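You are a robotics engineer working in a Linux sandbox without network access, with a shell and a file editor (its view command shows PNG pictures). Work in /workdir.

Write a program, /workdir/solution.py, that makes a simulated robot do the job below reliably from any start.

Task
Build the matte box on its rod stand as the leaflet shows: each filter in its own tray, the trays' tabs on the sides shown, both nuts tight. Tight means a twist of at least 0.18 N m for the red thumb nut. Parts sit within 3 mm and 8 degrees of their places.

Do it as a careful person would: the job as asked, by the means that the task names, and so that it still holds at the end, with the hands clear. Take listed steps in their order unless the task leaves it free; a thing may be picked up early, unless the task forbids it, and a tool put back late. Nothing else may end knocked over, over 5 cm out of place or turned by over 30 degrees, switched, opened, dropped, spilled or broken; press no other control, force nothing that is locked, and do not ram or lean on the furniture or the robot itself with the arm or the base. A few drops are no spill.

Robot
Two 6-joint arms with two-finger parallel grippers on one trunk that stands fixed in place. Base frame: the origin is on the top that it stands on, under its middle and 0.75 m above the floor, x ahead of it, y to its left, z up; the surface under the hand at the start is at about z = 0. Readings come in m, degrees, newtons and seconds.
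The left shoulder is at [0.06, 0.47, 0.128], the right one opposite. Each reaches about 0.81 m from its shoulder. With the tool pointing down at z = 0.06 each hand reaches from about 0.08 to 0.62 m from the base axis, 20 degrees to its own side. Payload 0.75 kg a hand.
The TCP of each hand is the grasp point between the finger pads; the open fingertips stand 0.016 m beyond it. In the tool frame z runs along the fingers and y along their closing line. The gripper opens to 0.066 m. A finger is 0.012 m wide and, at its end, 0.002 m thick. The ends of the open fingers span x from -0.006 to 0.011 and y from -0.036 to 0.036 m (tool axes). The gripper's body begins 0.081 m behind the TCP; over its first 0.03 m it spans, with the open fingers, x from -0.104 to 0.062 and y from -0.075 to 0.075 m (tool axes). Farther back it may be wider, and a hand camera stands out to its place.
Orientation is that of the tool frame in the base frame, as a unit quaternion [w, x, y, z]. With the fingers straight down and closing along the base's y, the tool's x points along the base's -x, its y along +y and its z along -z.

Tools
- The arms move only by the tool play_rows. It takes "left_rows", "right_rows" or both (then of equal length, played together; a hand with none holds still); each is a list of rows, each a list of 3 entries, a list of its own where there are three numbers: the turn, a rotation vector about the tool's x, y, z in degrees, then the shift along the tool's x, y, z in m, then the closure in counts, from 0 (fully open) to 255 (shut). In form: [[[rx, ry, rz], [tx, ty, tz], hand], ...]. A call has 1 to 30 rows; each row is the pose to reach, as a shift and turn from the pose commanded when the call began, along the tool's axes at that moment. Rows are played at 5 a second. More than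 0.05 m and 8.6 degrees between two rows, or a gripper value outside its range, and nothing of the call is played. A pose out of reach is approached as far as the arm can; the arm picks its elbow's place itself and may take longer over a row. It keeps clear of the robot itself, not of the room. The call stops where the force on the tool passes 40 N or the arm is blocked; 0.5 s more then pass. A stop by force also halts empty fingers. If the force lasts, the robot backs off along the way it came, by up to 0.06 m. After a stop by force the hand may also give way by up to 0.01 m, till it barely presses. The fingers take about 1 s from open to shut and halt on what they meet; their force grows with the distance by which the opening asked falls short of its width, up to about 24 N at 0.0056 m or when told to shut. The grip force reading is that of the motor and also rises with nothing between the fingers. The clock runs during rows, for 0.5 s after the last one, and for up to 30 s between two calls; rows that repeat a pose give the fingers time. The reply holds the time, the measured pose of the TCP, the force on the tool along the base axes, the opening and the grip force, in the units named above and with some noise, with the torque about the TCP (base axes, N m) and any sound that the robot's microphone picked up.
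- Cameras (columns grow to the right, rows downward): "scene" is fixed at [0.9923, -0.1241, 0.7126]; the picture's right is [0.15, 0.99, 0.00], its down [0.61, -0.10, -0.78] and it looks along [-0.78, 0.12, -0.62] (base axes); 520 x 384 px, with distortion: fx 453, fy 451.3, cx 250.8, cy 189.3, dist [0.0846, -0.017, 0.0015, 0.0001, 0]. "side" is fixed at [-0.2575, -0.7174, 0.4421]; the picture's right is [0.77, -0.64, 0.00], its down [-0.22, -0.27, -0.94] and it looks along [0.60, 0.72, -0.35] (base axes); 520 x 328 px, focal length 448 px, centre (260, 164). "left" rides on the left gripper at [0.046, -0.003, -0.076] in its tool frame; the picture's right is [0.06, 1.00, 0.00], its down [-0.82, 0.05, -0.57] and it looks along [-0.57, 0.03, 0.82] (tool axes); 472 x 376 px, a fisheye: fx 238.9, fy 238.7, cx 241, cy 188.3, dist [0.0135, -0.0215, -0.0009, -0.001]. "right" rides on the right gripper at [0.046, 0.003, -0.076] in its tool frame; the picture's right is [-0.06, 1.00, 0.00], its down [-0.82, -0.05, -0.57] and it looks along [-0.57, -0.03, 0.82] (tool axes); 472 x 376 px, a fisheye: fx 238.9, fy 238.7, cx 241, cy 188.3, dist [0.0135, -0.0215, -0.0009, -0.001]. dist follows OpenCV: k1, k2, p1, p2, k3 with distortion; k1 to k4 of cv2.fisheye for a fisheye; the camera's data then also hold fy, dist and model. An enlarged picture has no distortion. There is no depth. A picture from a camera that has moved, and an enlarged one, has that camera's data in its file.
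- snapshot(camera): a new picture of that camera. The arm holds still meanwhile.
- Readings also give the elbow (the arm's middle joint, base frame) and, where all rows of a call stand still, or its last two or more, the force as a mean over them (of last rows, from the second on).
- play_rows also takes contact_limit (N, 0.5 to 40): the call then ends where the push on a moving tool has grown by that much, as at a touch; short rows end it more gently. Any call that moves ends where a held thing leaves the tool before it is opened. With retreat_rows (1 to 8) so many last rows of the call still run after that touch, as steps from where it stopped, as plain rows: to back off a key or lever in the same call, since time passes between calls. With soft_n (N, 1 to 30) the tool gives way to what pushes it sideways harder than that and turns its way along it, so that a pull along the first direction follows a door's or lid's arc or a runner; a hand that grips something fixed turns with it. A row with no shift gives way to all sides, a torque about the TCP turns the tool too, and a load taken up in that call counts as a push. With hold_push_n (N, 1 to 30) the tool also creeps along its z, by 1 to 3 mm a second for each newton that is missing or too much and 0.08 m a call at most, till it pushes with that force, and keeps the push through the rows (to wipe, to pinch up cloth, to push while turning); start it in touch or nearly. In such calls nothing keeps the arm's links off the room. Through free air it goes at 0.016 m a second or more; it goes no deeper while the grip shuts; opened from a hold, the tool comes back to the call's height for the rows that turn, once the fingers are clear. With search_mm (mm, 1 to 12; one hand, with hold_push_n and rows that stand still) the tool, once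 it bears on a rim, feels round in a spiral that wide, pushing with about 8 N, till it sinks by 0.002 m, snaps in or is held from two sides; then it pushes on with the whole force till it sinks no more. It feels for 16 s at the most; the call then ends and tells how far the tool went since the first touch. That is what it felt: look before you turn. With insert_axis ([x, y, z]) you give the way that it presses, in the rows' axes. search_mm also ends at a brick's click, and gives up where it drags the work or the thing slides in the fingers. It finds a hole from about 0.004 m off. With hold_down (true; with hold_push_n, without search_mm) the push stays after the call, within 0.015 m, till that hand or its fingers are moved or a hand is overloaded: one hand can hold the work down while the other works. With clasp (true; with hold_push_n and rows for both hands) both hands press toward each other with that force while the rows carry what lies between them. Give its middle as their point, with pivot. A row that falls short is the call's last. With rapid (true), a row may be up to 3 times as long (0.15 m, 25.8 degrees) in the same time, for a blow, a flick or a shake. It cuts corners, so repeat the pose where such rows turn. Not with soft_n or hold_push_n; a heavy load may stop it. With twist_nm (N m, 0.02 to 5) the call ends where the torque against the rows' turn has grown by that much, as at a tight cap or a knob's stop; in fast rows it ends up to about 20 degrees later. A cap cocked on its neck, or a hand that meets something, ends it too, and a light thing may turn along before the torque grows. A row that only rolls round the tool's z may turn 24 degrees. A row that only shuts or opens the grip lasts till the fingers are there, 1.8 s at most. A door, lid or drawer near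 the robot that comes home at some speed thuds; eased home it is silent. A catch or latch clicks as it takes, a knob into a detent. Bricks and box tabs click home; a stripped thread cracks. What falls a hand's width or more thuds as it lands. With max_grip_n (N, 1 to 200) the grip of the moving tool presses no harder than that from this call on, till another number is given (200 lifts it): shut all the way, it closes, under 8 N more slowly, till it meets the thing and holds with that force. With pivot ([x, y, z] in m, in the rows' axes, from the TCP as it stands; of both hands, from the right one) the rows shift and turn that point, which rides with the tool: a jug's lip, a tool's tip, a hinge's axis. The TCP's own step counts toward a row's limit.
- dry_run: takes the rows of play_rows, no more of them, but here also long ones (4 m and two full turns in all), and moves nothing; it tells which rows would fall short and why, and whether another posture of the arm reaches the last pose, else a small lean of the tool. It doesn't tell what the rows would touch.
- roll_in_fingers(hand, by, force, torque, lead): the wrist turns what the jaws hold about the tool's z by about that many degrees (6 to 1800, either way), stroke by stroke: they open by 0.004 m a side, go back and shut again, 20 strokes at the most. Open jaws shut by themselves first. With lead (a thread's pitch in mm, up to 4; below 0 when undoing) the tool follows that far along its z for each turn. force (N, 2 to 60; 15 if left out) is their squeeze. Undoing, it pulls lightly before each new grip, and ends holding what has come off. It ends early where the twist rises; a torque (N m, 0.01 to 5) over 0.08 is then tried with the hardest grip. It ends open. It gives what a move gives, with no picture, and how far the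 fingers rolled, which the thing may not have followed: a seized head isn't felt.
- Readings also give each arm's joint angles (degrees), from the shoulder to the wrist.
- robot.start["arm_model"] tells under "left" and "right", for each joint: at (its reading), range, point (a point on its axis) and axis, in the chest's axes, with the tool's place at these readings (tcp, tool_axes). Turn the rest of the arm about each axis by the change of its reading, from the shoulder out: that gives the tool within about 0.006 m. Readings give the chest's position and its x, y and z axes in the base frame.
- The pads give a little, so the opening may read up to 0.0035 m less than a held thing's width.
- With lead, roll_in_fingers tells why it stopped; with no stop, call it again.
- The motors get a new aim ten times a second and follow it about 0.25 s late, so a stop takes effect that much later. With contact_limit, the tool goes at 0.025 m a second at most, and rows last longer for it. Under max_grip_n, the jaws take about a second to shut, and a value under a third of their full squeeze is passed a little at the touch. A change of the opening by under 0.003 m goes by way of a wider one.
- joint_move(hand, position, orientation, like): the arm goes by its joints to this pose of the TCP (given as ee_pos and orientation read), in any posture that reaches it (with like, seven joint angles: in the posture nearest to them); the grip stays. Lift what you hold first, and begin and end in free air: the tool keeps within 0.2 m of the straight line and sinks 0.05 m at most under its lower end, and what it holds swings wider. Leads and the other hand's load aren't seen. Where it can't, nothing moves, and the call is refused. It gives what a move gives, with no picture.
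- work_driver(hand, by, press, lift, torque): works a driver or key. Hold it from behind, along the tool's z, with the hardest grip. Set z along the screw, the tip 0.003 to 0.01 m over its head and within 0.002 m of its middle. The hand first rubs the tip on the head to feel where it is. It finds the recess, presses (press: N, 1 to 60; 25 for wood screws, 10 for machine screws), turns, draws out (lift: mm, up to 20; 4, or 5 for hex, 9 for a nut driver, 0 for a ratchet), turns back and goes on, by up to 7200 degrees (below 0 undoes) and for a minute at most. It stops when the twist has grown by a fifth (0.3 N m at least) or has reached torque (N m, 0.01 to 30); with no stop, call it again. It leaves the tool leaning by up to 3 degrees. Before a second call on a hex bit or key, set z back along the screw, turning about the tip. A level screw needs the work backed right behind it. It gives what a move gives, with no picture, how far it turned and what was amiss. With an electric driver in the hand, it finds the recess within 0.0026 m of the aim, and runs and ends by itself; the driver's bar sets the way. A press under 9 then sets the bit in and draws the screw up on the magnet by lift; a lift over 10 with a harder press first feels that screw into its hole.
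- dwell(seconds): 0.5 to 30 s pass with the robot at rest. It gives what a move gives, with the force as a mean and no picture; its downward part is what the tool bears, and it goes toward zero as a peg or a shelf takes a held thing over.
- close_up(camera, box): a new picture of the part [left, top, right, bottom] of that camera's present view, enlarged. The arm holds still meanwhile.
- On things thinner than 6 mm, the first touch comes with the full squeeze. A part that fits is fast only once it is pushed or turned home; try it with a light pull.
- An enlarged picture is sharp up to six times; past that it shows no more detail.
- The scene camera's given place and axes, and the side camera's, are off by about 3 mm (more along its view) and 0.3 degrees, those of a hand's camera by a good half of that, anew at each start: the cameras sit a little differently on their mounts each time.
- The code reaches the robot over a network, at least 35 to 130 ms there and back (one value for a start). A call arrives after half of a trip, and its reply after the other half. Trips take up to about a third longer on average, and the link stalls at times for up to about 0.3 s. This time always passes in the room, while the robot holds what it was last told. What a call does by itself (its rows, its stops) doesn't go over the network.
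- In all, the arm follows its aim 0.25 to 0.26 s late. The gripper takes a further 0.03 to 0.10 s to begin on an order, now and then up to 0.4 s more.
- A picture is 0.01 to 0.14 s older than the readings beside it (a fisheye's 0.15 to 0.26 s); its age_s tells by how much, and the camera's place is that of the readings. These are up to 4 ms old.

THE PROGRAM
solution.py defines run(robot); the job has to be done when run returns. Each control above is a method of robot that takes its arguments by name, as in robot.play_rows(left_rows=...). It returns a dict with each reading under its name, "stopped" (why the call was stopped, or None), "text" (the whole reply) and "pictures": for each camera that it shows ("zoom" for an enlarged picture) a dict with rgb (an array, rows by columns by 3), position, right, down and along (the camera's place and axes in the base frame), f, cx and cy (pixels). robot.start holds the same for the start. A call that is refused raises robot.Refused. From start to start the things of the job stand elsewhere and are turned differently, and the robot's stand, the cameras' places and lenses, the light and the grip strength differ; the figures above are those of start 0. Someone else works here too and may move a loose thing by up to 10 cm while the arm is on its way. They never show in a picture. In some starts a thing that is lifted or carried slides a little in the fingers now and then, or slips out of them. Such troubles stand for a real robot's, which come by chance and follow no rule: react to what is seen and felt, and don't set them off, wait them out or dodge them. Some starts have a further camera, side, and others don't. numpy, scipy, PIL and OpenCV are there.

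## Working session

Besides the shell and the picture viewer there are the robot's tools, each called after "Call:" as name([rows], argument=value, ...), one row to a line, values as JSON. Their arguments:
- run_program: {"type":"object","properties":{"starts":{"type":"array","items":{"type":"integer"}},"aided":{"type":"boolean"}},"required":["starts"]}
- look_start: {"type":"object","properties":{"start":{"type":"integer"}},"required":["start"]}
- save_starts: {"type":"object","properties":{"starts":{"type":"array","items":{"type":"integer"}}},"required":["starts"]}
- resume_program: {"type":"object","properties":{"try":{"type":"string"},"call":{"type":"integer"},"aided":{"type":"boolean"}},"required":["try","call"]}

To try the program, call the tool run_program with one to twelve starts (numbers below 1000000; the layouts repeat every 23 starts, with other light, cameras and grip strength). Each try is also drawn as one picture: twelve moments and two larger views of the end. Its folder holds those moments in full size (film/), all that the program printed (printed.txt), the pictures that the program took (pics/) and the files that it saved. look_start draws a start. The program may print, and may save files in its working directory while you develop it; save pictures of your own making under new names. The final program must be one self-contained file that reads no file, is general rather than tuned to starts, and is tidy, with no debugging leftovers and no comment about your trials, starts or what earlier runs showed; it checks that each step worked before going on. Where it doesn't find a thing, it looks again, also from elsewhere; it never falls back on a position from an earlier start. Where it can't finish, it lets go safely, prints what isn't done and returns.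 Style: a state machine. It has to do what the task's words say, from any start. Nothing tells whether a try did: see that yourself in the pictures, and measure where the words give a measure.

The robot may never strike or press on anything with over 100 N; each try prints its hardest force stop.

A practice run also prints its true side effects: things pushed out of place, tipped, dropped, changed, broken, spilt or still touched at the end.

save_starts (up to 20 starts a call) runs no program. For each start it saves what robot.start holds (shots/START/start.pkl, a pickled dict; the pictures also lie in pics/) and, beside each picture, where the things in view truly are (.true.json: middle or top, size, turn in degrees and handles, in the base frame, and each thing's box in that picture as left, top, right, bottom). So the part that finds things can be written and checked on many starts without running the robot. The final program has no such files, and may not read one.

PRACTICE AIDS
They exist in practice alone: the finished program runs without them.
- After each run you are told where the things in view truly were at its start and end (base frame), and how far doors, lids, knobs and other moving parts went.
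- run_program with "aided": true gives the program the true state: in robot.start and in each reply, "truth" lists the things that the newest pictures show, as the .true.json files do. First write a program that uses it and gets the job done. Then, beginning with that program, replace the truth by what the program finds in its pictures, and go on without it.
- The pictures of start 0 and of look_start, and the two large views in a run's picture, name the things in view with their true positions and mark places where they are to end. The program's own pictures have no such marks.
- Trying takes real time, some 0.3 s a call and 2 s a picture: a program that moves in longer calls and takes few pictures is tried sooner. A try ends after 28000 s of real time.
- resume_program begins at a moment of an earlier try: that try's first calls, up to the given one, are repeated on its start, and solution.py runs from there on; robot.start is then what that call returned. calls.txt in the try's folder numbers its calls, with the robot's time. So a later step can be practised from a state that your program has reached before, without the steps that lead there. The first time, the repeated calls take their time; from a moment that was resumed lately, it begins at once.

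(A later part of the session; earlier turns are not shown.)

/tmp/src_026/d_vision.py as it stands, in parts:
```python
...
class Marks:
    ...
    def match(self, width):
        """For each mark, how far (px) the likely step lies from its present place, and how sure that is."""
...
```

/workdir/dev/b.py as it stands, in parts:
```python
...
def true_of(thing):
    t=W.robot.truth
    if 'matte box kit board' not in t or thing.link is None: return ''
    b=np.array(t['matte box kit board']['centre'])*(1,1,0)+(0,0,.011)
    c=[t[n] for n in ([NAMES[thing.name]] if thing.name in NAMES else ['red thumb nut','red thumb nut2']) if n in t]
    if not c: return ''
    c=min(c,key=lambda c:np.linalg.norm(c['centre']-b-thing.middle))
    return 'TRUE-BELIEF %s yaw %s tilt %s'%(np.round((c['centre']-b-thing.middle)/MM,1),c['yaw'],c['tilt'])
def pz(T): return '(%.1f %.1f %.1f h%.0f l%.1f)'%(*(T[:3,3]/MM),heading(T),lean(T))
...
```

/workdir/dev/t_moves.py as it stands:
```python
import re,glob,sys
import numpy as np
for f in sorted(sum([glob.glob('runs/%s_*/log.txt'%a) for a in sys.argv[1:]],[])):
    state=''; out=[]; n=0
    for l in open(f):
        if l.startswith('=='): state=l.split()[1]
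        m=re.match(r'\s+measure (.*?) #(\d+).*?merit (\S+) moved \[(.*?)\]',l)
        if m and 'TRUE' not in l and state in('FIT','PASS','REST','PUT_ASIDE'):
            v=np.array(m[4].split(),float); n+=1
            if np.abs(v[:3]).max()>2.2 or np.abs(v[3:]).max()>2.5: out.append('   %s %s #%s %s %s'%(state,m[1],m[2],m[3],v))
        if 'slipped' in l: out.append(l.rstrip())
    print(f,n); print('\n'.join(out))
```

```bash
cd /workdir; for s in 5 14 8 11; do echo "--- $s"; grep -E "SETBACK|METER|END|STOP|SOUND| nut #" runs/031_start$s/log.txt | grep -v "SOUND heard: click" | sed 's/stopped in row//; s/TRUE-BELIEF//; s/the commanded pose.*//' | cut -c1-200; done; python3 dev/t_moves.py 031 | cut -c1-110
```

```text
--- 5
   nut #24 pic 8 (30.4 108.3 0.0 h-0 l0.0) 1.83/0 1.83/0 1.82/0 1.82/0 1.82/0 1.69/4 1.55/17 flip 1.42  [ 0.6 -0.3 -0. ] yaw 134.0 tilt 0
   nut #27 pic 9 (-3.8 -20.0 0.0 h-49 l0.0) 1.83/0 1.83/0 1.83/0 1.82/0 1.82/0 1.53/83 1.49/40 flip 1.39  [-0.2 -2.  -0. ] yaw -146.0 tilt 0
== PLAN first nut #82 t 192 real 323 cpu 65
== TAKE first nut #82 t 192 real 324 cpu 66
   measure first nut #86 pics 28-29 l0.60/105 merit 0.77>0.83 moved [-1.7 -2.2 -0.9  0.2 -0.6  1.3] sd 0.54 0.75   [2.4 1.9 0.9] yaw 134.0 tilt 0
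== FIT first nut #92 t 216 real 345 cpu 68
   measure first nut #101 pics 30-33 l0.70/291 r0.69/364 merit 0.71>0.77 moved [-0.3  1.3  0.1 -0.3  0.1  0.3] sd 0.05 0.51  
   measure first nut #107 pics 34-37 l0.71/289 r0.70/348 merit 0.78>0.75 moved [ 0.  -0.1 -0.1 -0.  -0.  -0.4] sd 0.05 0.50  
   measure first nut #117 pics 38-41 l0.71/267 r0.69/350 merit 0.77>0.76 moved [-0.   0.1  0.   0.1  0.  -0.3] sd 0.05 0.49  
   measure first nut #127 pics 42-45 l0.73/286 r0.70/349 merit 0.79>0.73 moved [-0.3  1.   0.5  5.4  1.6 -0.1] sd 0.06 0.55  
   measure first nut #138 pics 46-49 l0.69/276 r0.69/354 merit 0.74>0.74 moved [-0.   0.1  0.   0.4 -0.   0. ] sd 0.06 0.54  
   measure first nut #147 pics 50-53 l0.68/260 r0.69/355 merit 0.77>0.74 moved [-0.   0.1  0.   0.6  0.1 -0.3] sd 0.06 0.55  
   measure first nut #157 pics 54-57 l0.70/272 r0.70/346 merit 0.79>0.73 moved [-0.  -0.1 -0.1  0.1  0.1  0.4] sd 0.06 0.55  
   measure first nut #166 pics 58-61 l0.67/267 r0.69/352 merit 0.74>0.73 moved [-0.1  0.3  0.3  0.5  0.1  0.1] sd 0.07 0.56  
   measure first nut #175 pics 62-65 l0.67/277 r0.71/346 merit 0.71>0.74 moved [-0.   0.  -0.   0.   0.   0.7] sd 0.07 0.55  
   measure first nut #183 pics 66-69 l0.68/262 r0.69/347 merit 0.73>0.72 moved [-0.   0.1 -0.   0.8  0.2  0.3] sd 0.07 0.56  
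   SETBACK #188 FIT the first nut didn't enter its guides
== RECOVER first nut #188 t 414 real 711 cpu 128
== FIT first nut #188 t 414 real 711 cpu 128
   measure first nut #195 pics 70-73 l0.69/285 r0.68/363 merit 0.71>0.68 moved [-0.1  0.3  0.2  0.7  0.2  0.6] sd 0.07 0.56  
   measure first nut #200 pics 74-77 l0.66/282 r0.68/352 merit 0.73>0.71 moved [ 0.  -0.1 -0.1 -0.1 -0.1 -0. ] sd 0.07 0.56  
   measure first nut #209 pics 78-81 l0.67/275 r0.69/354 merit 0.73>0.72 moved [ 0.  -0.  -0.   0.  -0.   0.2] sd 0.07 0.56  
   measure first nut #217 pics 82-85 l0.66/274 r0.68/356 merit 0.71>0.71 moved [-0.2  0.6  0.2  2.8  0.7 -0.4] sd 0.08 0.58  
   measure first nut #224 pics 86-89 l0.65/269 r0.69/350 merit 0.70>0.73 moved [ 0.   0.1 -0.1  0.1 -0.  -0.1] sd 0.08 0.57  
== CHECK first nut #228 t 492 real 857 cpu 164
   measure first nut #232 pics 90-93 l0.71/317 r0.69/378 merit 0.76>0.77 moved [ 0.1 -0.   0.2 -0.4  0.1 -0. ] sd 0.06 0.35   [-0.1  0.  -0.2] yaw 74.0 tilt 0
== SCREW first nut #232 t 492 real 865 cpu 167
   measure first nut #236 pics 94-95 l0.73/248 merit 0.78>0.78 moved [-0.2  0.5  0.6 -0.   0.1 -0. ] sd 0.25 0.36 host [ 0.3  0.1  0.   0.  -0.2 -0.1]  [-0.3 -0.5 -0.8] yaw 74.0 tilt 0
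   measure first nut #257 pics 96-97 l0.64/262 merit 0.75>0.66 moved [-0.9 -0.4 -0.2 -0.1  0.3  0. ] sd 0.20 0.32 host [ 0.3  0.4  0.  -0.  -0.1  0.6]  [ 0.9 -0.4  0. ] yaw -82.0 tilt 0
   measure first nut #268 pics 98-99 l0.66/235 merit 0.73>0.69 moved [-0.5 -0.   0.2 -0.3  0.3  0.1] sd 0.18 0.32 host [ 0.1 -0.2 -0.1 -0.  -0.1  0.3]  [ 0.3 -0.4 -0.2] yaw -68.0 tilt 0
   # 317 play_rows STOPPED  3 (left hand): the torque grew by the amount asked; 
METER 1 0.17 FIRED  3 (left hand): the torque grew by the amount asked; 
METER 1 0.21 free reading 0.20  [ 0.3 -0.4 -1.2] yaw 58.0 tilt 0
   # 331 play_rows STOPPED  3 (left hand): the torque grew by the amount asked; 
METER -1 0.14 FIRED  3 (left hand): the torque grew by the amount asked; 
   # 341 play_rows STOPPED  3 (left hand): the torque grew by the amount asked; 
METER -1 0.18 FIRED  3 (left hand): the torque grew by the amount asked; 
   # 351 play_rows STOPPED  3 (left hand): the torque grew by the amount asked; 
METER -1 0.22 FIRED  3 (left hand): the torque grew by the amount asked; 
METER -1 0.26 free reading -0.06  [ 0.3 -0.4 -1.2] yaw 82.0 tilt 0
   measure first nut #510 pics 100-101 l0.71/211 merit 0.76>0.79 moved [ 0.4  1.4  1.   0.1 -0.2 -0.1] sd 0.26 0.36 host [-0.6  1.2  0.   0.   0.1 -0.5]  [-1.3 -0.7 -1. ] yaw 50.0 tilt 0
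   SETBACK #510 SCREW the first nut isn't tight
== RECOVER first nut #510 t 1108 real 1821 cpu 178
== SURVEY first nut #510 t 1108 real 1821 cpu 178
== PLAN first nut #510 t 1108 real 1821 cpu 178
== SCREW first nut #510 t 1108 real 1821 cpu 178
   measure first nut #514 pics 102-103 l0.71/226 merit 0.80>0.79 moved [-0.3  0.3 -0.3 -0.   0.2  0. ] sd 0.24 0.36 host [ 0.3 -1.6  0.   0.  -0.2 -0.2]  [ 0.  -0.4 -0.7] yaw 50.0 tilt 0
   measure first nut #642 pics 104-105 l0.69/224 merit 0.78>0.74 moved [ 1.   0.8  0.8 -0.2 -0.2  0.1] sd 0.25 0.36 host [0.6 1.5 0.  0.1 0.1 0.3]  [-1.3  0.1 -1. ] yaw 48.0 tilt 0
   SETBACK #642 SCREW the first nut isn't tight
== RECOVER first nut #642 t 1296 real 2206 cpu 184
== SURVEY first nut #642 t 1296 real 2206 cpu 184
== PLAN first nut #642 t 1296 real 2206 cpu 184
== SCREW first nut #642 t 1296 real 2206 cpu 184
   measure first nut #646 pics 106-107 l0.67/226 merit 0.77>0.78 moved [-0.2  0.3 -0.3 -0.1  0.1 -0.1] sd 0.24 0.36 host [-0.5 -1.2 -0.  -0.  -0.1 -0.1]  [-0.1 -0.4 -0.7] yaw 48.0 tilt 0
   measure first nut #786 pics 108-109 l0.69/221 merit 0.79>0.77 moved [ 0.4  1.6  0.8  0.  -0.2 -0.1] sd 0.26 0.36 host [-0.6  1.4  0.   0.   0.1  0. ]  [-1.4 -0.9 -0.8] yaw 46.0 tilt 0
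   SETBACK #786 SCREW the first nut isn't tight
== RECOVER first nut #786 t 1548 real 2596 cpu 190
== SURVEY first nut #786 t 1548 real 2596 cpu 190
== PLAN first nut #786 t 1548 real 2596 cpu 190
== SCREW first nut #786 t 1548 real 2596 cpu 190
   measure first nut #790 pics 110-111 l0.71/237 merit 0.75>0.75 moved [ 0.8  0.8  0.3 -0.1  0.   0.1] sd 0.25 0.36 host [ 1.3 -0.3  0.1  0.1 -0.3  0. ]  [-1.1 -0.1 -1.1] yaw 46.0 tilt 0
   measure first nut #865 pics 112-113 l0.64/229 merit 0.78>0.79 moved [ 0.5  1.1 -0.2 -0.1 -0.3 -0.1] sd 0.25 0.35 host [-0.8  0.1 -0.  -0.1  0.2  0. ]  [-1.2 -0.5 -0.9] yaw 45.0 tilt 0
== PLAN second nut #865 t 1655 real 2805 cpu 195
== TAKE second nut #865 t 1655 real 2806 cpu 196
   measure second nut #870 pics 114-115 r0.75/235 merit 0.81>0.73 moved [ 3.   0.1  1.  -0.4 -0.1 -1.5] sd 0.40 0.79   [-2.3  0.2 -1. ] yaw -146.0 tilt 0
== FIT second nut #876 t 1681 real 2837 cpu 198
   measure second nut #885 pics 116-119 r0.67/350 l0.69/372 merit 0.68>0.62 moved [-2.  -1.8 -0.5 -0.6  1.2 -0.4] sd 0.06 0.73  
   measure second nut #891 pics 120-123 r0.67/310 l0.68/361 merit 0.73>0.68 moved [ 1.3  1.3  1.2  0.9 -0.7 -0.1] sd 0.07 0.62  
   measure second nut #897 pics 124-127 r0.67/304 l0.69/355 merit 0.74>0.74 moved [ 0.1  0.1  0.1  0.1 -0.   0.4] sd 0.06 0.60  
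== CHECK second nut #901 t 1730 real 2942 cpu 213
   measure second nut #905 pics 128-131 r0.67/402 l0.65/391 merit 0.76>0.81 moved [ 0.4 -0.7  0.8  0.1  0.4  0. ] sd 0.12 0.35   [-0.7 -0.5 -0.8] yaw -3.0 tilt 0
== SCREW second nut #905 t 1730 real 2952 cpu 216
   measure second nut #911 pics 132-133 l0.69/259 merit 0.78>0.79 moved [ 0.4 -0.4  0.4  0.4  0.1 -0. ] sd 0.42 0.36 host [ 0.2 -0.8  0.1 -0.   0.1  0.1]  [-0.4 -0.4 -1.2] yaw -3.0 tilt 0
   measure second nut #932 pics 134-135 l0.67/355 merit 0.75>0.73 moved [ 0.3  0.5 -0.3 -0.   0.3  0.1] sd 0.24 0.31 host [ 0.2 -0.2 -0.  -0.   0.1 -0.1]  [ 0.5 -0.4 -1.4] yaw 173.0 tilt 0
   measure second nut #945 pics 136-137 l0.68/350 merit 0.75>0.74 moved [-0.1  0.4 -0.1  0.1  0.4  0.1] sd 0.23 0.31 host [-0.1 -0.   0.  -0.   0.1 -0.1]  [ 0.3  0.1 -0.8] yaw 22.0 tilt 0
   measure second nut #986 pics 138-139 l0.67/276 merit 0.78>0.81 moved [ 0.5 -0.5  1.   0.2 -0.2 -0. ] sd 0.22 0.36 host [-0.1  0.3  0.  -0.1 -0.2  0.4]  [-0.5 -0.5 -1.3] yaw -21.0 tilt 0
   SETBACK #1118 TAKE the fingers missed the yellow tray
END real 4292 s, robot 2600 s, calls 1324
--- 14
   nut #26 pic 9 (-123.8 -146.1 0.0 h142 l0.0) 1.80/1 1.79/1 1.79/1 1.78/0 1.78/1 1.52/83 1.46/90 flip 1.41  [-0.2  0.1 -0. ] yaw 18.0 tilt 0
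   nut #29 pic 10 (-271.3 -123.1 2.0 h178 l89.9) 1.81/89 1.42/83 1.26/81 1.25/55 1.25/175 1.23/77 1.23/103 flip 1.25  [ 0.3  0.3 -0. ] yaw -88.0 tilt 90
== PLAN first nut #104 t 212 real 374 cpu 72
== TAKE first nut #104 t 212 real 376 cpu 73
   measure first nut #109 pics 42-43 r0.66/197 merit 0.75>0.84 moved [-0.4  1.9  0.5 -0.1 -0.1  0.4] sd 0.37 0.70   [ 0.6  1.9 -0.5] yaw 18.0 tilt 0
== FIT first nut #115 t 241 real 409 cpu 77
   measure first nut #123 pics 44-47 r0.68/270 l0.74/391 merit 0.74>0.77 moved [-0.2 -0.6  0.5 -0.4  0.7  0.1] sd 0.06 0.52  
   measure first nut #128 pics 48-51 r0.67/258 l0.72/368 merit 0.80>0.80 moved [ 0.  -0.  -0.   0.  -0.  -0.1] sd 0.06 0.51  
   measure first nut #135 pics 52-55 r0.63/249 l0.73/355 merit 0.79>0.80 moved [ 0.  -0.  -0.   0.  -0.1  0.6] sd 0.06 0.51  
== CHECK first nut #139 t 292 real 501 cpu 93
   measure first nut #143 pics 56-59 r0.67/297 l0.73/386 merit 0.78>0.85 moved [ 0.1  0.3  0.5 -0.  -0.1 -0. ] sd 0.11 0.35   [ 0.1 -0.3 -0.5] yaw -97.0 tilt 0
== SCREW first nut #143 t 292 real 511 cpu 96
   measure first nut #147 pics 60-61 r0.72/312 merit 0.72>0.87 moved [ 0.1  0.1  0.5 -0.1  0.  -0.1] sd 0.27 0.44 host [0.  0.3 0.  0.  0.1 0.1]  [-0.  -0.2 -0.9] yaw -97.0 tilt 0
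   measure first nut #172 pics 62-63 r0.73/380 merit 0.61>0.80 moved [-0.1  0.2 -0.1  0.2 -0.1 -0.1] sd 0.20 0.29 host [ 0.3 -0.2  0.1  0.   0.   0.1]  [ 0.2 -0.1 -0.2] yaw 130.0 tilt 0
   measure first nut #187 pics 64-65 r0.71/365 merit 0.66>0.80 moved [ 0.2  0.2 -0.2  0.1 -0.1 -0.1] sd 0.40 0.30 host [-0.2  0.1  0.1  0.   0.  -0.2]  [-0.1 -0.3 -0.6] yaw 69.0 tilt 0
   # 228 play_rows STOPPED  3 (right hand): the torque grew by the amount asked; 
METER 1 0.17 FIRED  3 (right hand): the torque grew by the amount asked; 
   # 238 play_rows STOPPED  3 (right hand): the torque grew by the amount asked; 
METER 1 0.21 FIRED  3 (right hand): the torque grew by the amount asked; 
   # 248 play_rows STOPPED  14 (right hand): the torque grew by the amount asked; 
METER 1 0.25 FIRED  14 (right hand): the torque grew by the amount asked; 
   # 258 play_rows STOPPED  14 (right hand): the torque grew by the amount asked; 
METER 1 0.29 FIRED  14 (right hand): the torque grew by the amount asked; 
   # 268 play_rows STOPPED  4 (right hand): the torque grew by the amount asked; 
METER -1 0.14 FIRED  4 (right hand): the torque grew by the amount asked; 
   # 278 play_rows STOPPED  5 (right hand): the torque grew by the amount asked; 
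METER -1 0.18 FIRED  5 (right hand): the torque grew by the amount asked; 
   # 288 play_rows STOPPED  5 (right hand): the torque grew by the amount asked; 
METER -1 0.22 FIRED  5 (right hand): the torque grew by the amount asked; 
   # 298 play_rows STOPPED  6 (right hand): the torque grew by the amount asked; 
METER -1 0.26 FIRED  6 (right hand): the torque grew by the amount asked; 
   measure first nut #338 pics 66-67 r0.71/257 merit 0.77>0.85 moved [ 0.5 -0.2  1.1 -0.   0.  -0. ] sd 0.32 0.45 host [-0.1  0.6  0.   0.  -0.   0. ]  [-0.5 -0.  -1.4] yaw -118.0 tilt 0
== PLAN second nut #338 t 730 real 1091 cpu 109
== TAKE second nut #338 t 730 real 1091 cpu 110
   measure second nut #345 pics 68-69 r0.64/75 merit 0.54>0.71 moved [ 0.5  2.  -4.5  0.3 -0.6 -0.4] sd 2.59 0.87   [-4.3  2.1  0.5] yaw -88.0 tilt 90
== FIT second nut #351 t 762 real 1122 cpu 113
   measure second nut #358 pics 70-73 r0.66/316 l0.72/397 merit 0.73>0.73 moved [-2.  -0.1  0.5 -0.2  0.5 -1.8] sd 0.10 0.81  
   measure second nut #364 pics 74-77 r0.61/316 l0.72/378 merit 0.74>0.75 moved [-0.1  0.   0.   0.   0.1 -0.5] sd 0.10 0.80  
   measure second nut #370 pics 78-81 r0.63/306 l0.73/368 merit 0.76>0.72 moved [ 0.1 -0.  -0.1 -0.   0.  -0.1] sd 0.10 0.80  
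== CHECK second nut #374 t 813 real 1216 cpu 132
   measure second nut #378 pics 82-85 r0.66/383 l0.72/392 merit 0.75>0.76 moved [ 0.3  0.3  0.6  0.5 -0.9  0. ] sd 0.12 0.36   [-0.3 -0.2 -0.5] yaw -12.0 tilt 0
== SCREW second nut #378 t 813 real 1229 cpu 137
   measure second nut #384 pics 86-87 l0.74/271 merit 0.80>0.74 moved [-2.1  1.8  0.1  0.3  0.8 -0. ] sd 0.25 0.36 host [ 0.2 -1.7  0.1 -0.   0.1 -0.3]  [ 0.9 -2.5 -0.6] yaw -12.0 tilt 0
   measure second nut #405 pics 88-89 l0.68/367 merit 0.76>0.74 moved [-0.7 -0.5 -0.1 -0.2 -0.1  0. ] sd 0.23 0.31 host [ 0.1  1.2  0.  -0.  -0.   0.2]  [ 0.8  0.1 -1. ] yaw 172.0 tilt 0
   measure second nut #416 pics 90-91 l0.75/358 merit 0.80>0.77 moved [-0.1  0.3  0.1 -0.3 -0.1  0. ] sd 0.22 0.31 host [-0.  -0.1 -0.  -0.  -0.  -0.1]  [-0.1 -0.3 -0.1] yaw 180.0 tilt 0
   measure second nut #470 pics 92-93 l0.73/280 merit 0.79>0.72 moved [ 1.   0.2  3.5  0.   0.1 -0. ] sd 0.20 0.35 host [-0.1  0.2 -0.  -0.   0.1 -0.2]  [-1.   0.3 -3.8] yaw -43.0 tilt 0
   SETBACK #470 SCREW the second nut isn't tight
== RECOVER second nut #470 t 1088 real 1657 cpu 144
== SURVEY second nut #470 t 1088 real 1657 cpu 144
== PLAN second nut #470 t 1088 real 1657 cpu 144
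== SCREW second nut #470 t 1088 real 1657 cpu 144
   measure second nut #474 pics 94-95 l0.72/276 merit 0.77>0.79 moved [ 0.2  0.5 -2.4  0.2  0.3  0. ] sd 0.23 0.36 host [ 0.2  0.2  0.1 -0.  -0.1  0.2]  [-0.4 -0.3 -1.4] yaw -43.0 tilt 0
   measure second nut #509 pics 96-97 l0.75/292 merit 0.78>0.80 moved [ 0.3  0.4  0.5  0.3  0.4 -0.1] sd 0.20 0.36 host [ 0.7 -0.2  0.1 -0.  -0.5 -0.2]  [-0.5 -0.2 -1.9] yaw -44.0 tilt 0
END real 2763 s, robot 1737 s, calls 812
--- 8
   nut #24 pic 8 (-205.2 -137.5 0.0 h-0 l0.0) 1.82/0 1.81/0 1.80/0 1.76/1 1.51/78 1.50/91 1.48/40 flip 1.36  [ 0.2 -2.5 -0. ] yaw -171.0 tilt 0
   nut #28 pic 9 (-271.7 -155.8 -7.5 h-143 l19.4) 1.90/19 1.90/19 1.90/19 1.89/19 1.60/38 1.56/74 1.49/55 flip 0.84  [ 2.  -1.1 -0.1] yaw -50.0 tilt 19
== PLAN first nut #90 t 192 real 322 cpu 61
== TAKE first nut #90 t 192 real 322 cpu 62
   measure first nut #95 pics 35-36 r0.79/101 merit 0.80>0.84 moved [-0.9 -2.1  0.3 -0.2  0.1 -0.5] sd 0.68 0.79   [ 1.1 -0.5 -0.3] yaw -171.0 tilt 0
== FIT first nut #101 t 217 real 345 cpu 64
   measure first nut #108 pics 37-40 r0.66/263 l0.74/363 merit 0.75>0.78 moved [-0.  -0.3  0.6 -0.1  0.   0.2] sd 0.06 0.52  
   measure first nut #114 pics 41-44 r0.70/258 l0.73/340 merit 0.80>0.79 moved [ 0.   0.1  0.1  0.  -0.1  0.2] sd 0.06 0.52  
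   measure first nut #122 pics 45-48 r0.66/248 l0.73/334 merit 0.80>0.79 moved [-0.  -0.  -0.1  0.   0.   0.6] sd 0.06 0.52  
== CHECK first nut #126 t 261 real 438 cpu 77
   measure first nut #130 pics 49-52 r0.66/289 l0.71/362 merit 0.81>0.86 moved [ 0.2  0.   0.4 -0.  -0.1 -0. ] sd 0.14 0.35   [-0.1 -0.1 -0.4] yaw -141.0 tilt 0
== SCREW first nut #130 t 261 real 450 cpu 81
   measure first nut #134 pics 53-54 r0.76/292 merit 0.74>0.88 moved [ 0.   0.2  0.5 -0.   0.  -0. ] sd 0.28 0.44 host [-0.1 -0.1  0.1  0.   0.3  0.1]  [ 0.  -0.2 -0.9] yaw -141.0 tilt 0
   measure first nut #158 pics 55-56 r0.77/377 merit 0.69>0.75 moved [-0.4  0.2  0.1  0.2  0.1  0.1] sd 0.20 0.29 host [-0.2 -0.6  0.  -0.  -0.  -0.6]  [ 0.4 -0.  -1.4] yaw 34.0 tilt 0
   measure first nut #173 pics 57-58 r0.74/363 merit 0.71>0.82 moved [ 0.   0.2 -0.4  0.1 -0.2 -0.1] sd 0.19 0.29 host [0.2 0.4 0.  0.  0.  0.2]  [ 0.1 -0.1 -0.4] yaw -143.0 tilt 0
   # 226 play_rows STOPPED  4 (right hand): the torque grew by the amount asked; 
METER 1 0.17 FIRED  4 (right hand): the torque grew by the amount asked; 
   # 236 play_rows STOPPED  4 (right hand): the torque grew by the amount asked; 
METER 1 0.21 FIRED  4 (right hand): the torque grew by the amount asked; 
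   # 246 play_rows STOPPED  5 (right hand): the torque grew by the amount asked; 
METER 1 0.25 FIRED  5 (right hand): the torque grew by the amount asked; 
   # 256 play_rows STOPPED  7 (right hand): the torque grew by the amount asked; 
METER 1 0.29 FIRED  7 (right hand): the torque grew by the amount asked; 
   # 266 play_rows STOPPED  3 (right hand): the torque grew by the amount asked; 
METER -1 0.14 FIRED  3 (right hand): the torque grew by the amount asked; 
   # 276 play_rows STOPPED  3 (right hand): the torque grew by the amount asked; 
METER -1 0.18 FIRED  3 (right hand): the torque grew by the amount asked; 
   # 286 play_rows STOPPED  12 (right hand): the torque grew by the amount asked; 
METER -1 0.22 FIRED  12 (right hand): the torque grew by the amount asked; 
   # 296 play_rows STOPPED  14 (right hand): the torque grew by the amount asked; 
METER -1 0.26 FIRED  14 (right hand): the torque grew by the amount asked; 
   measure first nut #361 pics 59-60 r0.75/253 merit 0.79>0.88 moved [-0.1  0.1  0.2  0.   0.   0. ] sd 0.31 0.44 host [ 0.  -0.1 -0.   0.   0.   0.2]  [ 0.1 -0.  -0.7] yaw -163.0 tilt 0
== PLAN second nut #361 t 764 real 1123 cpu 95
== TAKE second nut #361 t 764 real 1123 cpu 95
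   measure second nut #366 pics 61-62 r0.74/116 merit 0.75>0.83 moved [ 0.2  2.5 -0.9 -0.2 -0.9 -1.3] sd 1.03 0.76   [0.4 0.9 0.3] yaw -50.0 tilt 19
== FIT second nut #372 t 788 real 1144 cpu 98
   measure second nut #379 pics 63-66 r0.70/256 l0.71/374 merit 0.77>0.78 moved [ 0.6 -0.6  0.6 -0.1  0.3 -0. ] sd 0.06 0.53  
   measure second nut #385 pics 67-70 r0.67/252 l0.74/355 merit 0.78>0.80 moved [-0.   0.1 -0.1  0.1 -0.   0.5] sd 0.06 0.52  
   measure second nut #393 pics 71-74 r0.67/234 l0.72/350 merit 0.79>0.78 moved [-0.   0.  -0.   0.  -0.1  0.5] sd 0.06 0.53  
== CHECK second nut #397 t 838 real 1232 cpu 108
   measure second nut #401 pics 75-78 r0.68/280 l0.72/384 merit 0.78>0.83 moved [ 0.9 -0.3  0.7 -0.5 -0.1 -0.1] sd 0.08 0.35   [ 0.4 -0.8 -0.7] yaw -131.0 tilt 0
== SCREW second nut #401 t 838 real 1239 cpu 111
   measure second nut #408 pics 79-80 l0.72/289 merit 0.80>0.83 moved [ 0.4 -0.3  0.4  0.1 -0.1  0. ] sd 0.23 0.36 host [ 0.2  0.3 -0.  -0.  -0.  -0. ]  [ 0.  -0.4 -1.1] yaw -131.0 tilt 0
   measure second nut #429 pics 81-82 l0.74/345 merit 0.77>0.77 moved [ 0.2 -0.  -0.1  0.3  0.1 -0. ] sd 0.25 0.31 host [ 0.1  0.2  0.  -0.  -0.   0.1]  [ 0.1 -0.2 -0.4] yaw 73.0 tilt 0
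   measure second nut #442 pics 83-84 l0.74/340 merit 0.78>0.77 moved [ 0.3  0.1 -0.2  0.3  0.1 -0. ] sd 0.23 0.31 host [ 0.1  0.1  0.  -0.  -0.   0.1]  [ 0.3 -0.2 -0.7] yaw -70.0 tilt 0
   measure second nut #589 pics 85-86 l0.73/280 merit 0.77>0.83 moved [-0.2 -0.2  1.1 -0.2 -0.2 -0. ] sd 0.20 0.35 host [ 0.3  0.2 -0.  -0.  -0.3  0.2]  [-0.3  0.  -1.1] yaw -156.0 tilt 0
   SETBACK #589 SCREW the second nut isn't tight
== RECOVER second nut #589 t 1319 real 2021 cpu 120
== SURVEY second nut #589 t 1319 real 2021 cpu 120
== PLAN second nut #589 t 1319 real 2021 cpu 120
== SCREW second nut #589 t 1319 real 2021 cpu 120
   measure second nut #593 pics 87-88 l0.71/272 merit 0.78>0.82 moved [ 0.2 -0.1  0.   0.1 -0.1 -0. ] sd 0.21 0.35 host [-0.2 -0.4  0.  -0.   0.1 -0.3]  [ 0.  -0.2 -1.1] yaw -156.0 tilt 0
   measure second nut #663 pics 89-90 l0.73/286 merit 0.77>0.83 moved [ 0.7  0.1  0.2 -0.1 -0.2 -0. ] sd 0.20 0.35 host [-0.2 -0.6  0.1 -0.  -0.1  0.2]  [ 0.6 -0.4 -1.3] yaw -158.0 tilt 0
END real 3267 s, robot 2060 s, calls 999
--- 11
   nut #24 pic 8 (-53.2 -183.8 0.0 h-173 l0.0) 1.82/0 1.81/0 1.80/0 1.80/0 1.80/0 1.47/58 1.44/55 flip 1.37  [ 2.2  0.8 -0. ] yaw 34.0 tilt 0
   nut #27 pic 9 (-264.5 -31.5 -2.8 h-170 l49.2) 1.18/49 1.13/74 1.08/22 1.04/94 1.02/89 1.00/27 1.00/58 flip 0.72  [-0.5  0.2  0.2] yaw 78.0 tilt 90
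   SETBACK #27 PLAN the second nut isn't where it was
   nut #34 pic 12 (-263.5 -33.6 2.0 h173 l89.6) 1.85/89 1.22/70 1.22/53 1.17/10 1.17/67 1.17/91 1.17/73 flip 0.96  [ 0.4 -0.8 -0. ] yaw 78.0 tilt 90
== PLAN first nut #89 t 219 real 360 cpu 88
== TAKE first nut #89 t 219 real 410 cpu 113
   measure first nut #94 pics 33-34 r0.77/309 merit 0.78>0.87 moved [-1.6  0.   1.  -0.   0.2  1.2] sd 0.31 0.66   [ 0.7  0.7 -1. ] yaw 34.0 tilt 0
== FIT first nut #100 t 271 real 447 cpu 115
   measure first nut #107 pics 35-38 r0.70/223 l0.63/401 merit 0.71>0.72 moved [-0.2 -1.1  0.2 -0.1  0.3 -0.6] sd 0.06 0.48  
   measure first nut #113 pics 39-42 r0.71/212 l0.62/386 merit 0.72>0.69 moved [ 0.1  0.   0.   0.2 -0.2 -1.4] sd 0.06 0.50  
   measure first nut #124 pics 43-46 r0.74/224 l0.64/394 merit 0.68>0.73 moved [-0.  -0.   0.  -0.1  0.1 -0.5] sd 0.06 0.50  
   measure first nut #131 pics 47-50 r0.72/224 l0.62/375 merit 0.71>0.72 moved [ 0.  -0.  -0.2  0.1 -0.1 -0.6] sd 0.06 0.50  
== CHECK first nut #135 t 349 real 578 cpu 143
   measure first nut #139 pics 51-54 r0.72/272 l0.64/398 merit 0.70>0.83 moved [ 0.2 -0.1  0.3 -0.1  0.1 -0. ] sd 0.09 0.34   [-0.2  0.1 -0.3] yaw -152.0 tilt 0
== SCREW first nut #139 t 349 real 591 cpu 147
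   measure first nut #146 pics 55-56 l0.71/240 merit 0.77>0.81 moved [ 0.3  0.2  0.4  0.   0.1 -0. ] sd 0.26 0.36 host [ 0.2 -0.   0.   0.  -0.2 -0.4]  [-0.4 -0.2 -0.7] yaw -152.0 tilt 0
   measure first nut #167 pics 57-58 l0.63/236 merit 0.76>0.72 moved [-0.5  0.4 -0.  -0.2  0.3  0.1] sd 0.19 0.32 host [ 0.4  0.5  0.   0.  -0.2  0.6]  [ 0.4 -0.5 -1.1] yaw 30.0 tilt 0
   measure first nut #179 pics 59-60 l0.67/227 merit 0.75>0.73 moved [ 0.1  0.   0.1 -0.4  0.3  0.1] sd 0.17 0.32 host [-0.2  0.  -0.1 -0.   0.   0.1]  [-0.1 -0.1 -1. ] yaw -39.0 tilt 0
   # 220 play_rows STOPPED  3 (left hand): the torque grew by the amount asked; 
METER 1 0.17 FIRED  3 (left hand): the torque grew by the amount asked; 
   # 230 play_rows STOPPED  3 (left hand): the torque grew by the amount asked; 
METER 1 0.21 FIRED  3 (left hand): the torque grew by the amount asked; 
METER 1 0.25 free reading 0.32  [-0.1 -0.1 -1. ] yaw -179.0 tilt 0
   # 244 play_rows STOPPED  3 (left hand): the torque grew by the amount asked; 
METER -1 0.14 FIRED  3 (left hand): the torque grew by the amount asked; 
   # 254 play_rows STOPPED  3 (left hand): the torque grew by the amount asked; 
METER -1 0.18 FIRED  3 (left hand): the torque grew by the amount asked; 
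   # 264 play_rows STOPPED  3 (left hand): the torque grew by the amount asked; 
METER -1 0.22 FIRED  3 (left hand): the torque grew by the amount asked; 
   # 274 play_rows STOPPED  4 (left hand): the torque grew by the amount asked; 
METER -1 0.26 FIRED  4 (left hand): the torque grew by the amount asked; 
   measure first nut #314 pics 61-62 l0.67/208 merit 0.73>0.79 moved [ 1.7  0.7  0.3 -0.2 -0.1  0. ] sd 0.25 0.35 host [-0.4  1.3  0.   0.   0.1 -0.2]  [-1.7 -0.7 -0.9] yaw 179.0 tilt 0
== PLAN second nut #314 t 754 real 1127 cpu 159
   SETBACK #314 PLAN no grip suits the second nut
== RECOVER second nut #314 t 754 real 1135 cpu 166
END real 1135 s, robot 754 s, calls 314
runs/031_start11/log.txt 8

runs/031_start14/log.txt 31
   REST housing #43 0.81>0.83 [-0.6 -3.9 -2.8 -3.9  0.3 -0.2]
   FIT blue tray #530 0.84>0.83 [ 0.3  2.1 -5.6  1.1 -0.2 -0.3]
   PASS grey filter #575 0.75>0.79 [ 1.4  5.9 -4.4  2.5 -0.6 -0.2]
   FIT grey filter #592 0.76>0.86 [-0.3 -4.3  3.1 -1.1  0.3 -0.1]
   FIT flag #796 0.71>0.58 [-3.  -0.4 -0.8 -2.6  5.8  0.7]
runs/031_start5/log.txt 45
   REST housing #42 0.70>0.78 [-0.9 -2.8  0.1 -0.8  0.5  0.4]
   FIT first nut #127 0.79>0.73 [-0.3  1.   0.5  5.4  1.6 -0.1]
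   FIT first nut #217 0.71>0.71 [-0.2  0.6  0.2  2.8  0.7 -0.4]
   PASS grey filter #1064 0.69>0.72 [-0.2 16.5 -9.9  9.8  0.3 -1. ]
   FIT grey filter #1081 0.87>0.89 [ -0.7 -19.1  -9.  -10.1   0.4   0. ]
   PASS orange filter #1187 0.83>0.84 [ 0.  -5.5 -3.2 -4.4 -0.1  0.3]
runs/031_start8/log.txt 33
   PASS grey filter #729 0.78>0.84 [-0.5 -0.2  2.5  0.7  0.3  0.1]
   FIT grey filter #746 0.82>0.87 [-0.5  2.2 -2.6 -0.6  0.3 -0.1]
```

View /workdir/runs/031_start8/film.png

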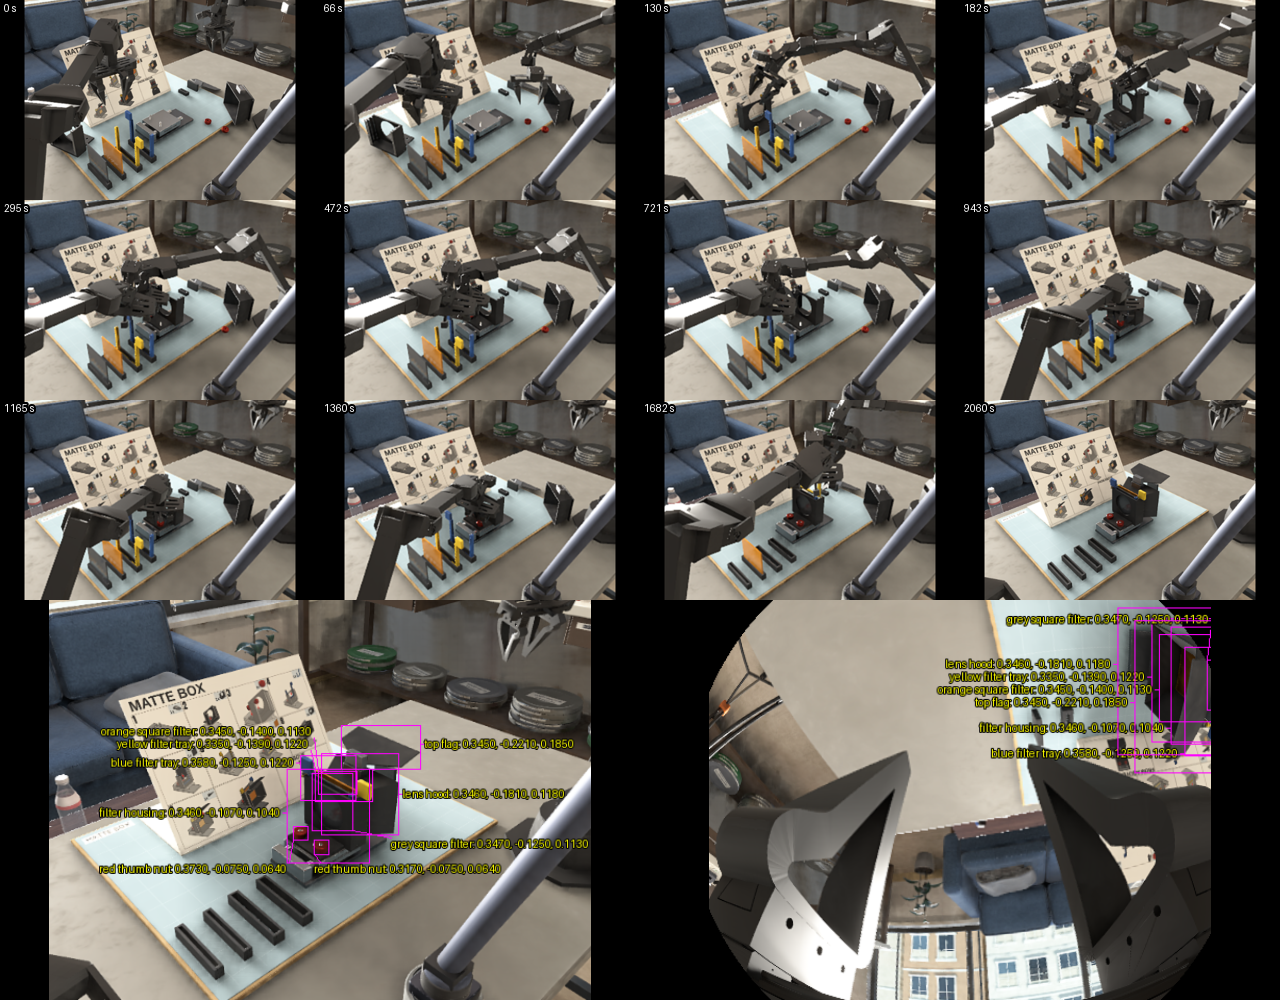

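```bash
cd /workdir
cat > dev/t_tight.py <<'EOF'
import re,glob,sys
for f in sorted(sum([glob.glob('runs/%s_*/log.txt'%a) for a in sys.argv[1:]],[])):
    print('\n'+f,end='')
    k=0
    for l in open(f):
        if l.startswith('   swing'): print('\n  '+' '.join(l.split()[2:]),end=': '); k=0
        m=re.match(r'\s+tighten #\d+ \S+ twist (\S+) push (\S+).*?(yaw (\S+))?( tilt.*)?$',l)
        if m:
            k+=1
            if k<17: print('%s/%s/%s'%(m[1].replace('0.','.'),m[2].split('.')[0],(m[4] or '').split('.')[0]),end=' ')
        if l.startswith('METER'): print('M%s%s'%(l.split()[1]+':'+l.split()[2],'y'+l.split('yaw ')[1].split('.')[0]),end=' '); k=8
EOF
python3 dev/t_tight.py 031
```

```text
runs/031_start11/log.txt
  left 20 395 315: .09/-8/-61 .39/-10/-176 .48/-9/-177 .45/-4/-177 .43/-10/-177 .41/-10/-178 .41/-7/-178 M1:0.17y-178 M1:0.21y-178 M1:0.25y-179 M-1:0.14y-179 M-1:0.18y-179 M-1:0.22y-179 M-1:0.26y-179 .36/-9/-179 .30/-9/-180 .41/-8/-180 .31/-9/180 .34/-8/180 .30/-10/179 
runs/031_start14/log.txt
  right -14 180 115: .07/3/45 .23/3/-103 .43/-1/-115 .34/2/-115 .31/4/-116 .33/4/-116 .36/4/-116 M1:0.17y-117 M1:0.21y-117 M1:0.25y-117 M1:0.29y-118 M-1:0.14y-117 M-1:0.18y-117 M-1:0.22y-117 M-1:0.26y-116 .33/5/-117 .31/3/-117 .33/4/-117 .27/5/-118 .28/4/-118 .35/-0/-118 
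  left 20 75 -5: .02/-7/157 .11/-9/-23 .23/-8/-34 .19/-5/-34 .18/-3/-35 .21/-8/-40 .26/-8/-43 .31/-9/-43 .28/-7/-43 
  left 20 75 -5: .26/-6/-43 .28/-7/-43 .24/-6/-43 .27/-6/-43 .30/-6/-43 .27/-8/-44 
runs/031_start5/log.txt
  left 20 80 0: .04/-9/-92 .00/-7/86 .20/-7/61 .25/-9/60 .22/-9/60 .26/-7/60 .22/-9/59 .24/-8/59 M1:0.17y59 M1:0.21y58 M-1:0.14y58 M-1:0.18y58 M-1:0.22y59 M-1:0.26y82 .21/-8/60 .21/-8/60 .22/-7/58 .21/-7/58 .20/-8/57 .15/-8/57 .14/-2/56 .11/-7/56 
  left 20 80 5: .11/-7/50 .16/-4/50 .16/-6/50 .13/-7/50 .12/-8/50 .13/-8/50 .14/-8/50 .12/-7/49 .18/-8/49 .17/-8/49 .15/-7/49 .19/-8/49 .15/-7/49 .14/-7/49 .15/-8/49 .09/-7/49 
  left 20 80 0: .12/-8/48 .15/-7/48 .16/-8/48 .11/-8/48 .17/-6/48 .15/-7/48 .13/-6/47 .16/-8/47 .14/-7/47 .10/-3/47 .21/-7/47 .15/-6/47 .14/-9/47 .12/-9/47 .15/-8/47 .15/-8/47 
  left 20 80 5: .14/-7/46 .18/-8/46 .15/-8/46 .16/-7/46 .15/-8/46 .21/-7/46 .17/-7/46 .19/-6/46 .13/-7/46 .16/-8/46 .17/-8/45 .19/-7/45 .19/-8/45 .21/-7/45 
  left 20 315 235: .02/-5/3 .25/-6/-19 .19/-5/-20 .19/-5/-20 .20/-4/-20 .25/-5/-20 .19/-5/-21 
runs/031_start8/log.txt
  right -14 180 110: .29/3/-150 .16/5/-154 .16/5/-161 .17/5/-161 .21/3/-162 .19/-2/-162 .20/4/-162 .16/5/-162 .22/3/-162 .20/4/-162 M1:0.17y-162 M1:0.21y-162 M1:0.25y-163 M1:0.29y-163 M-1:0.14y-163 M-1:0.18y-163 M-1:0.22y-162 M-1:0.26y-162 .17/5/-162 .16/6/-162 .17/4/-162 .19/1/-162 .15/5/-163 .20/5/-163 .26/6/-163 .16/2/-163 
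  left 20 270 190: .01/-10/-94 -.00/-8/-146 .12/-8/-152 .09/-7/-152 .16/-7/-153 .12/-5/-153 .12/-4/-153 .09/-8/-153 .13/-9/-154 .16/-7/-154 .08/-9/-154 .07/-9/-154 .12/-2/-154 .16/-7/-155 .16/-8/-155 .13/-5/-155 
  left 20 270 190: .19/-8/-156 .16/-7/-156 .17/-7/-157 .16/-6/-157 .16/-8/-157 .18/-8/-157 .22/-8/-157 .20/-7/-157 .16/-8/-157 .22/-5/-157 .17/-10/-157 .20/-8/-158 .19/-9/-158 
```

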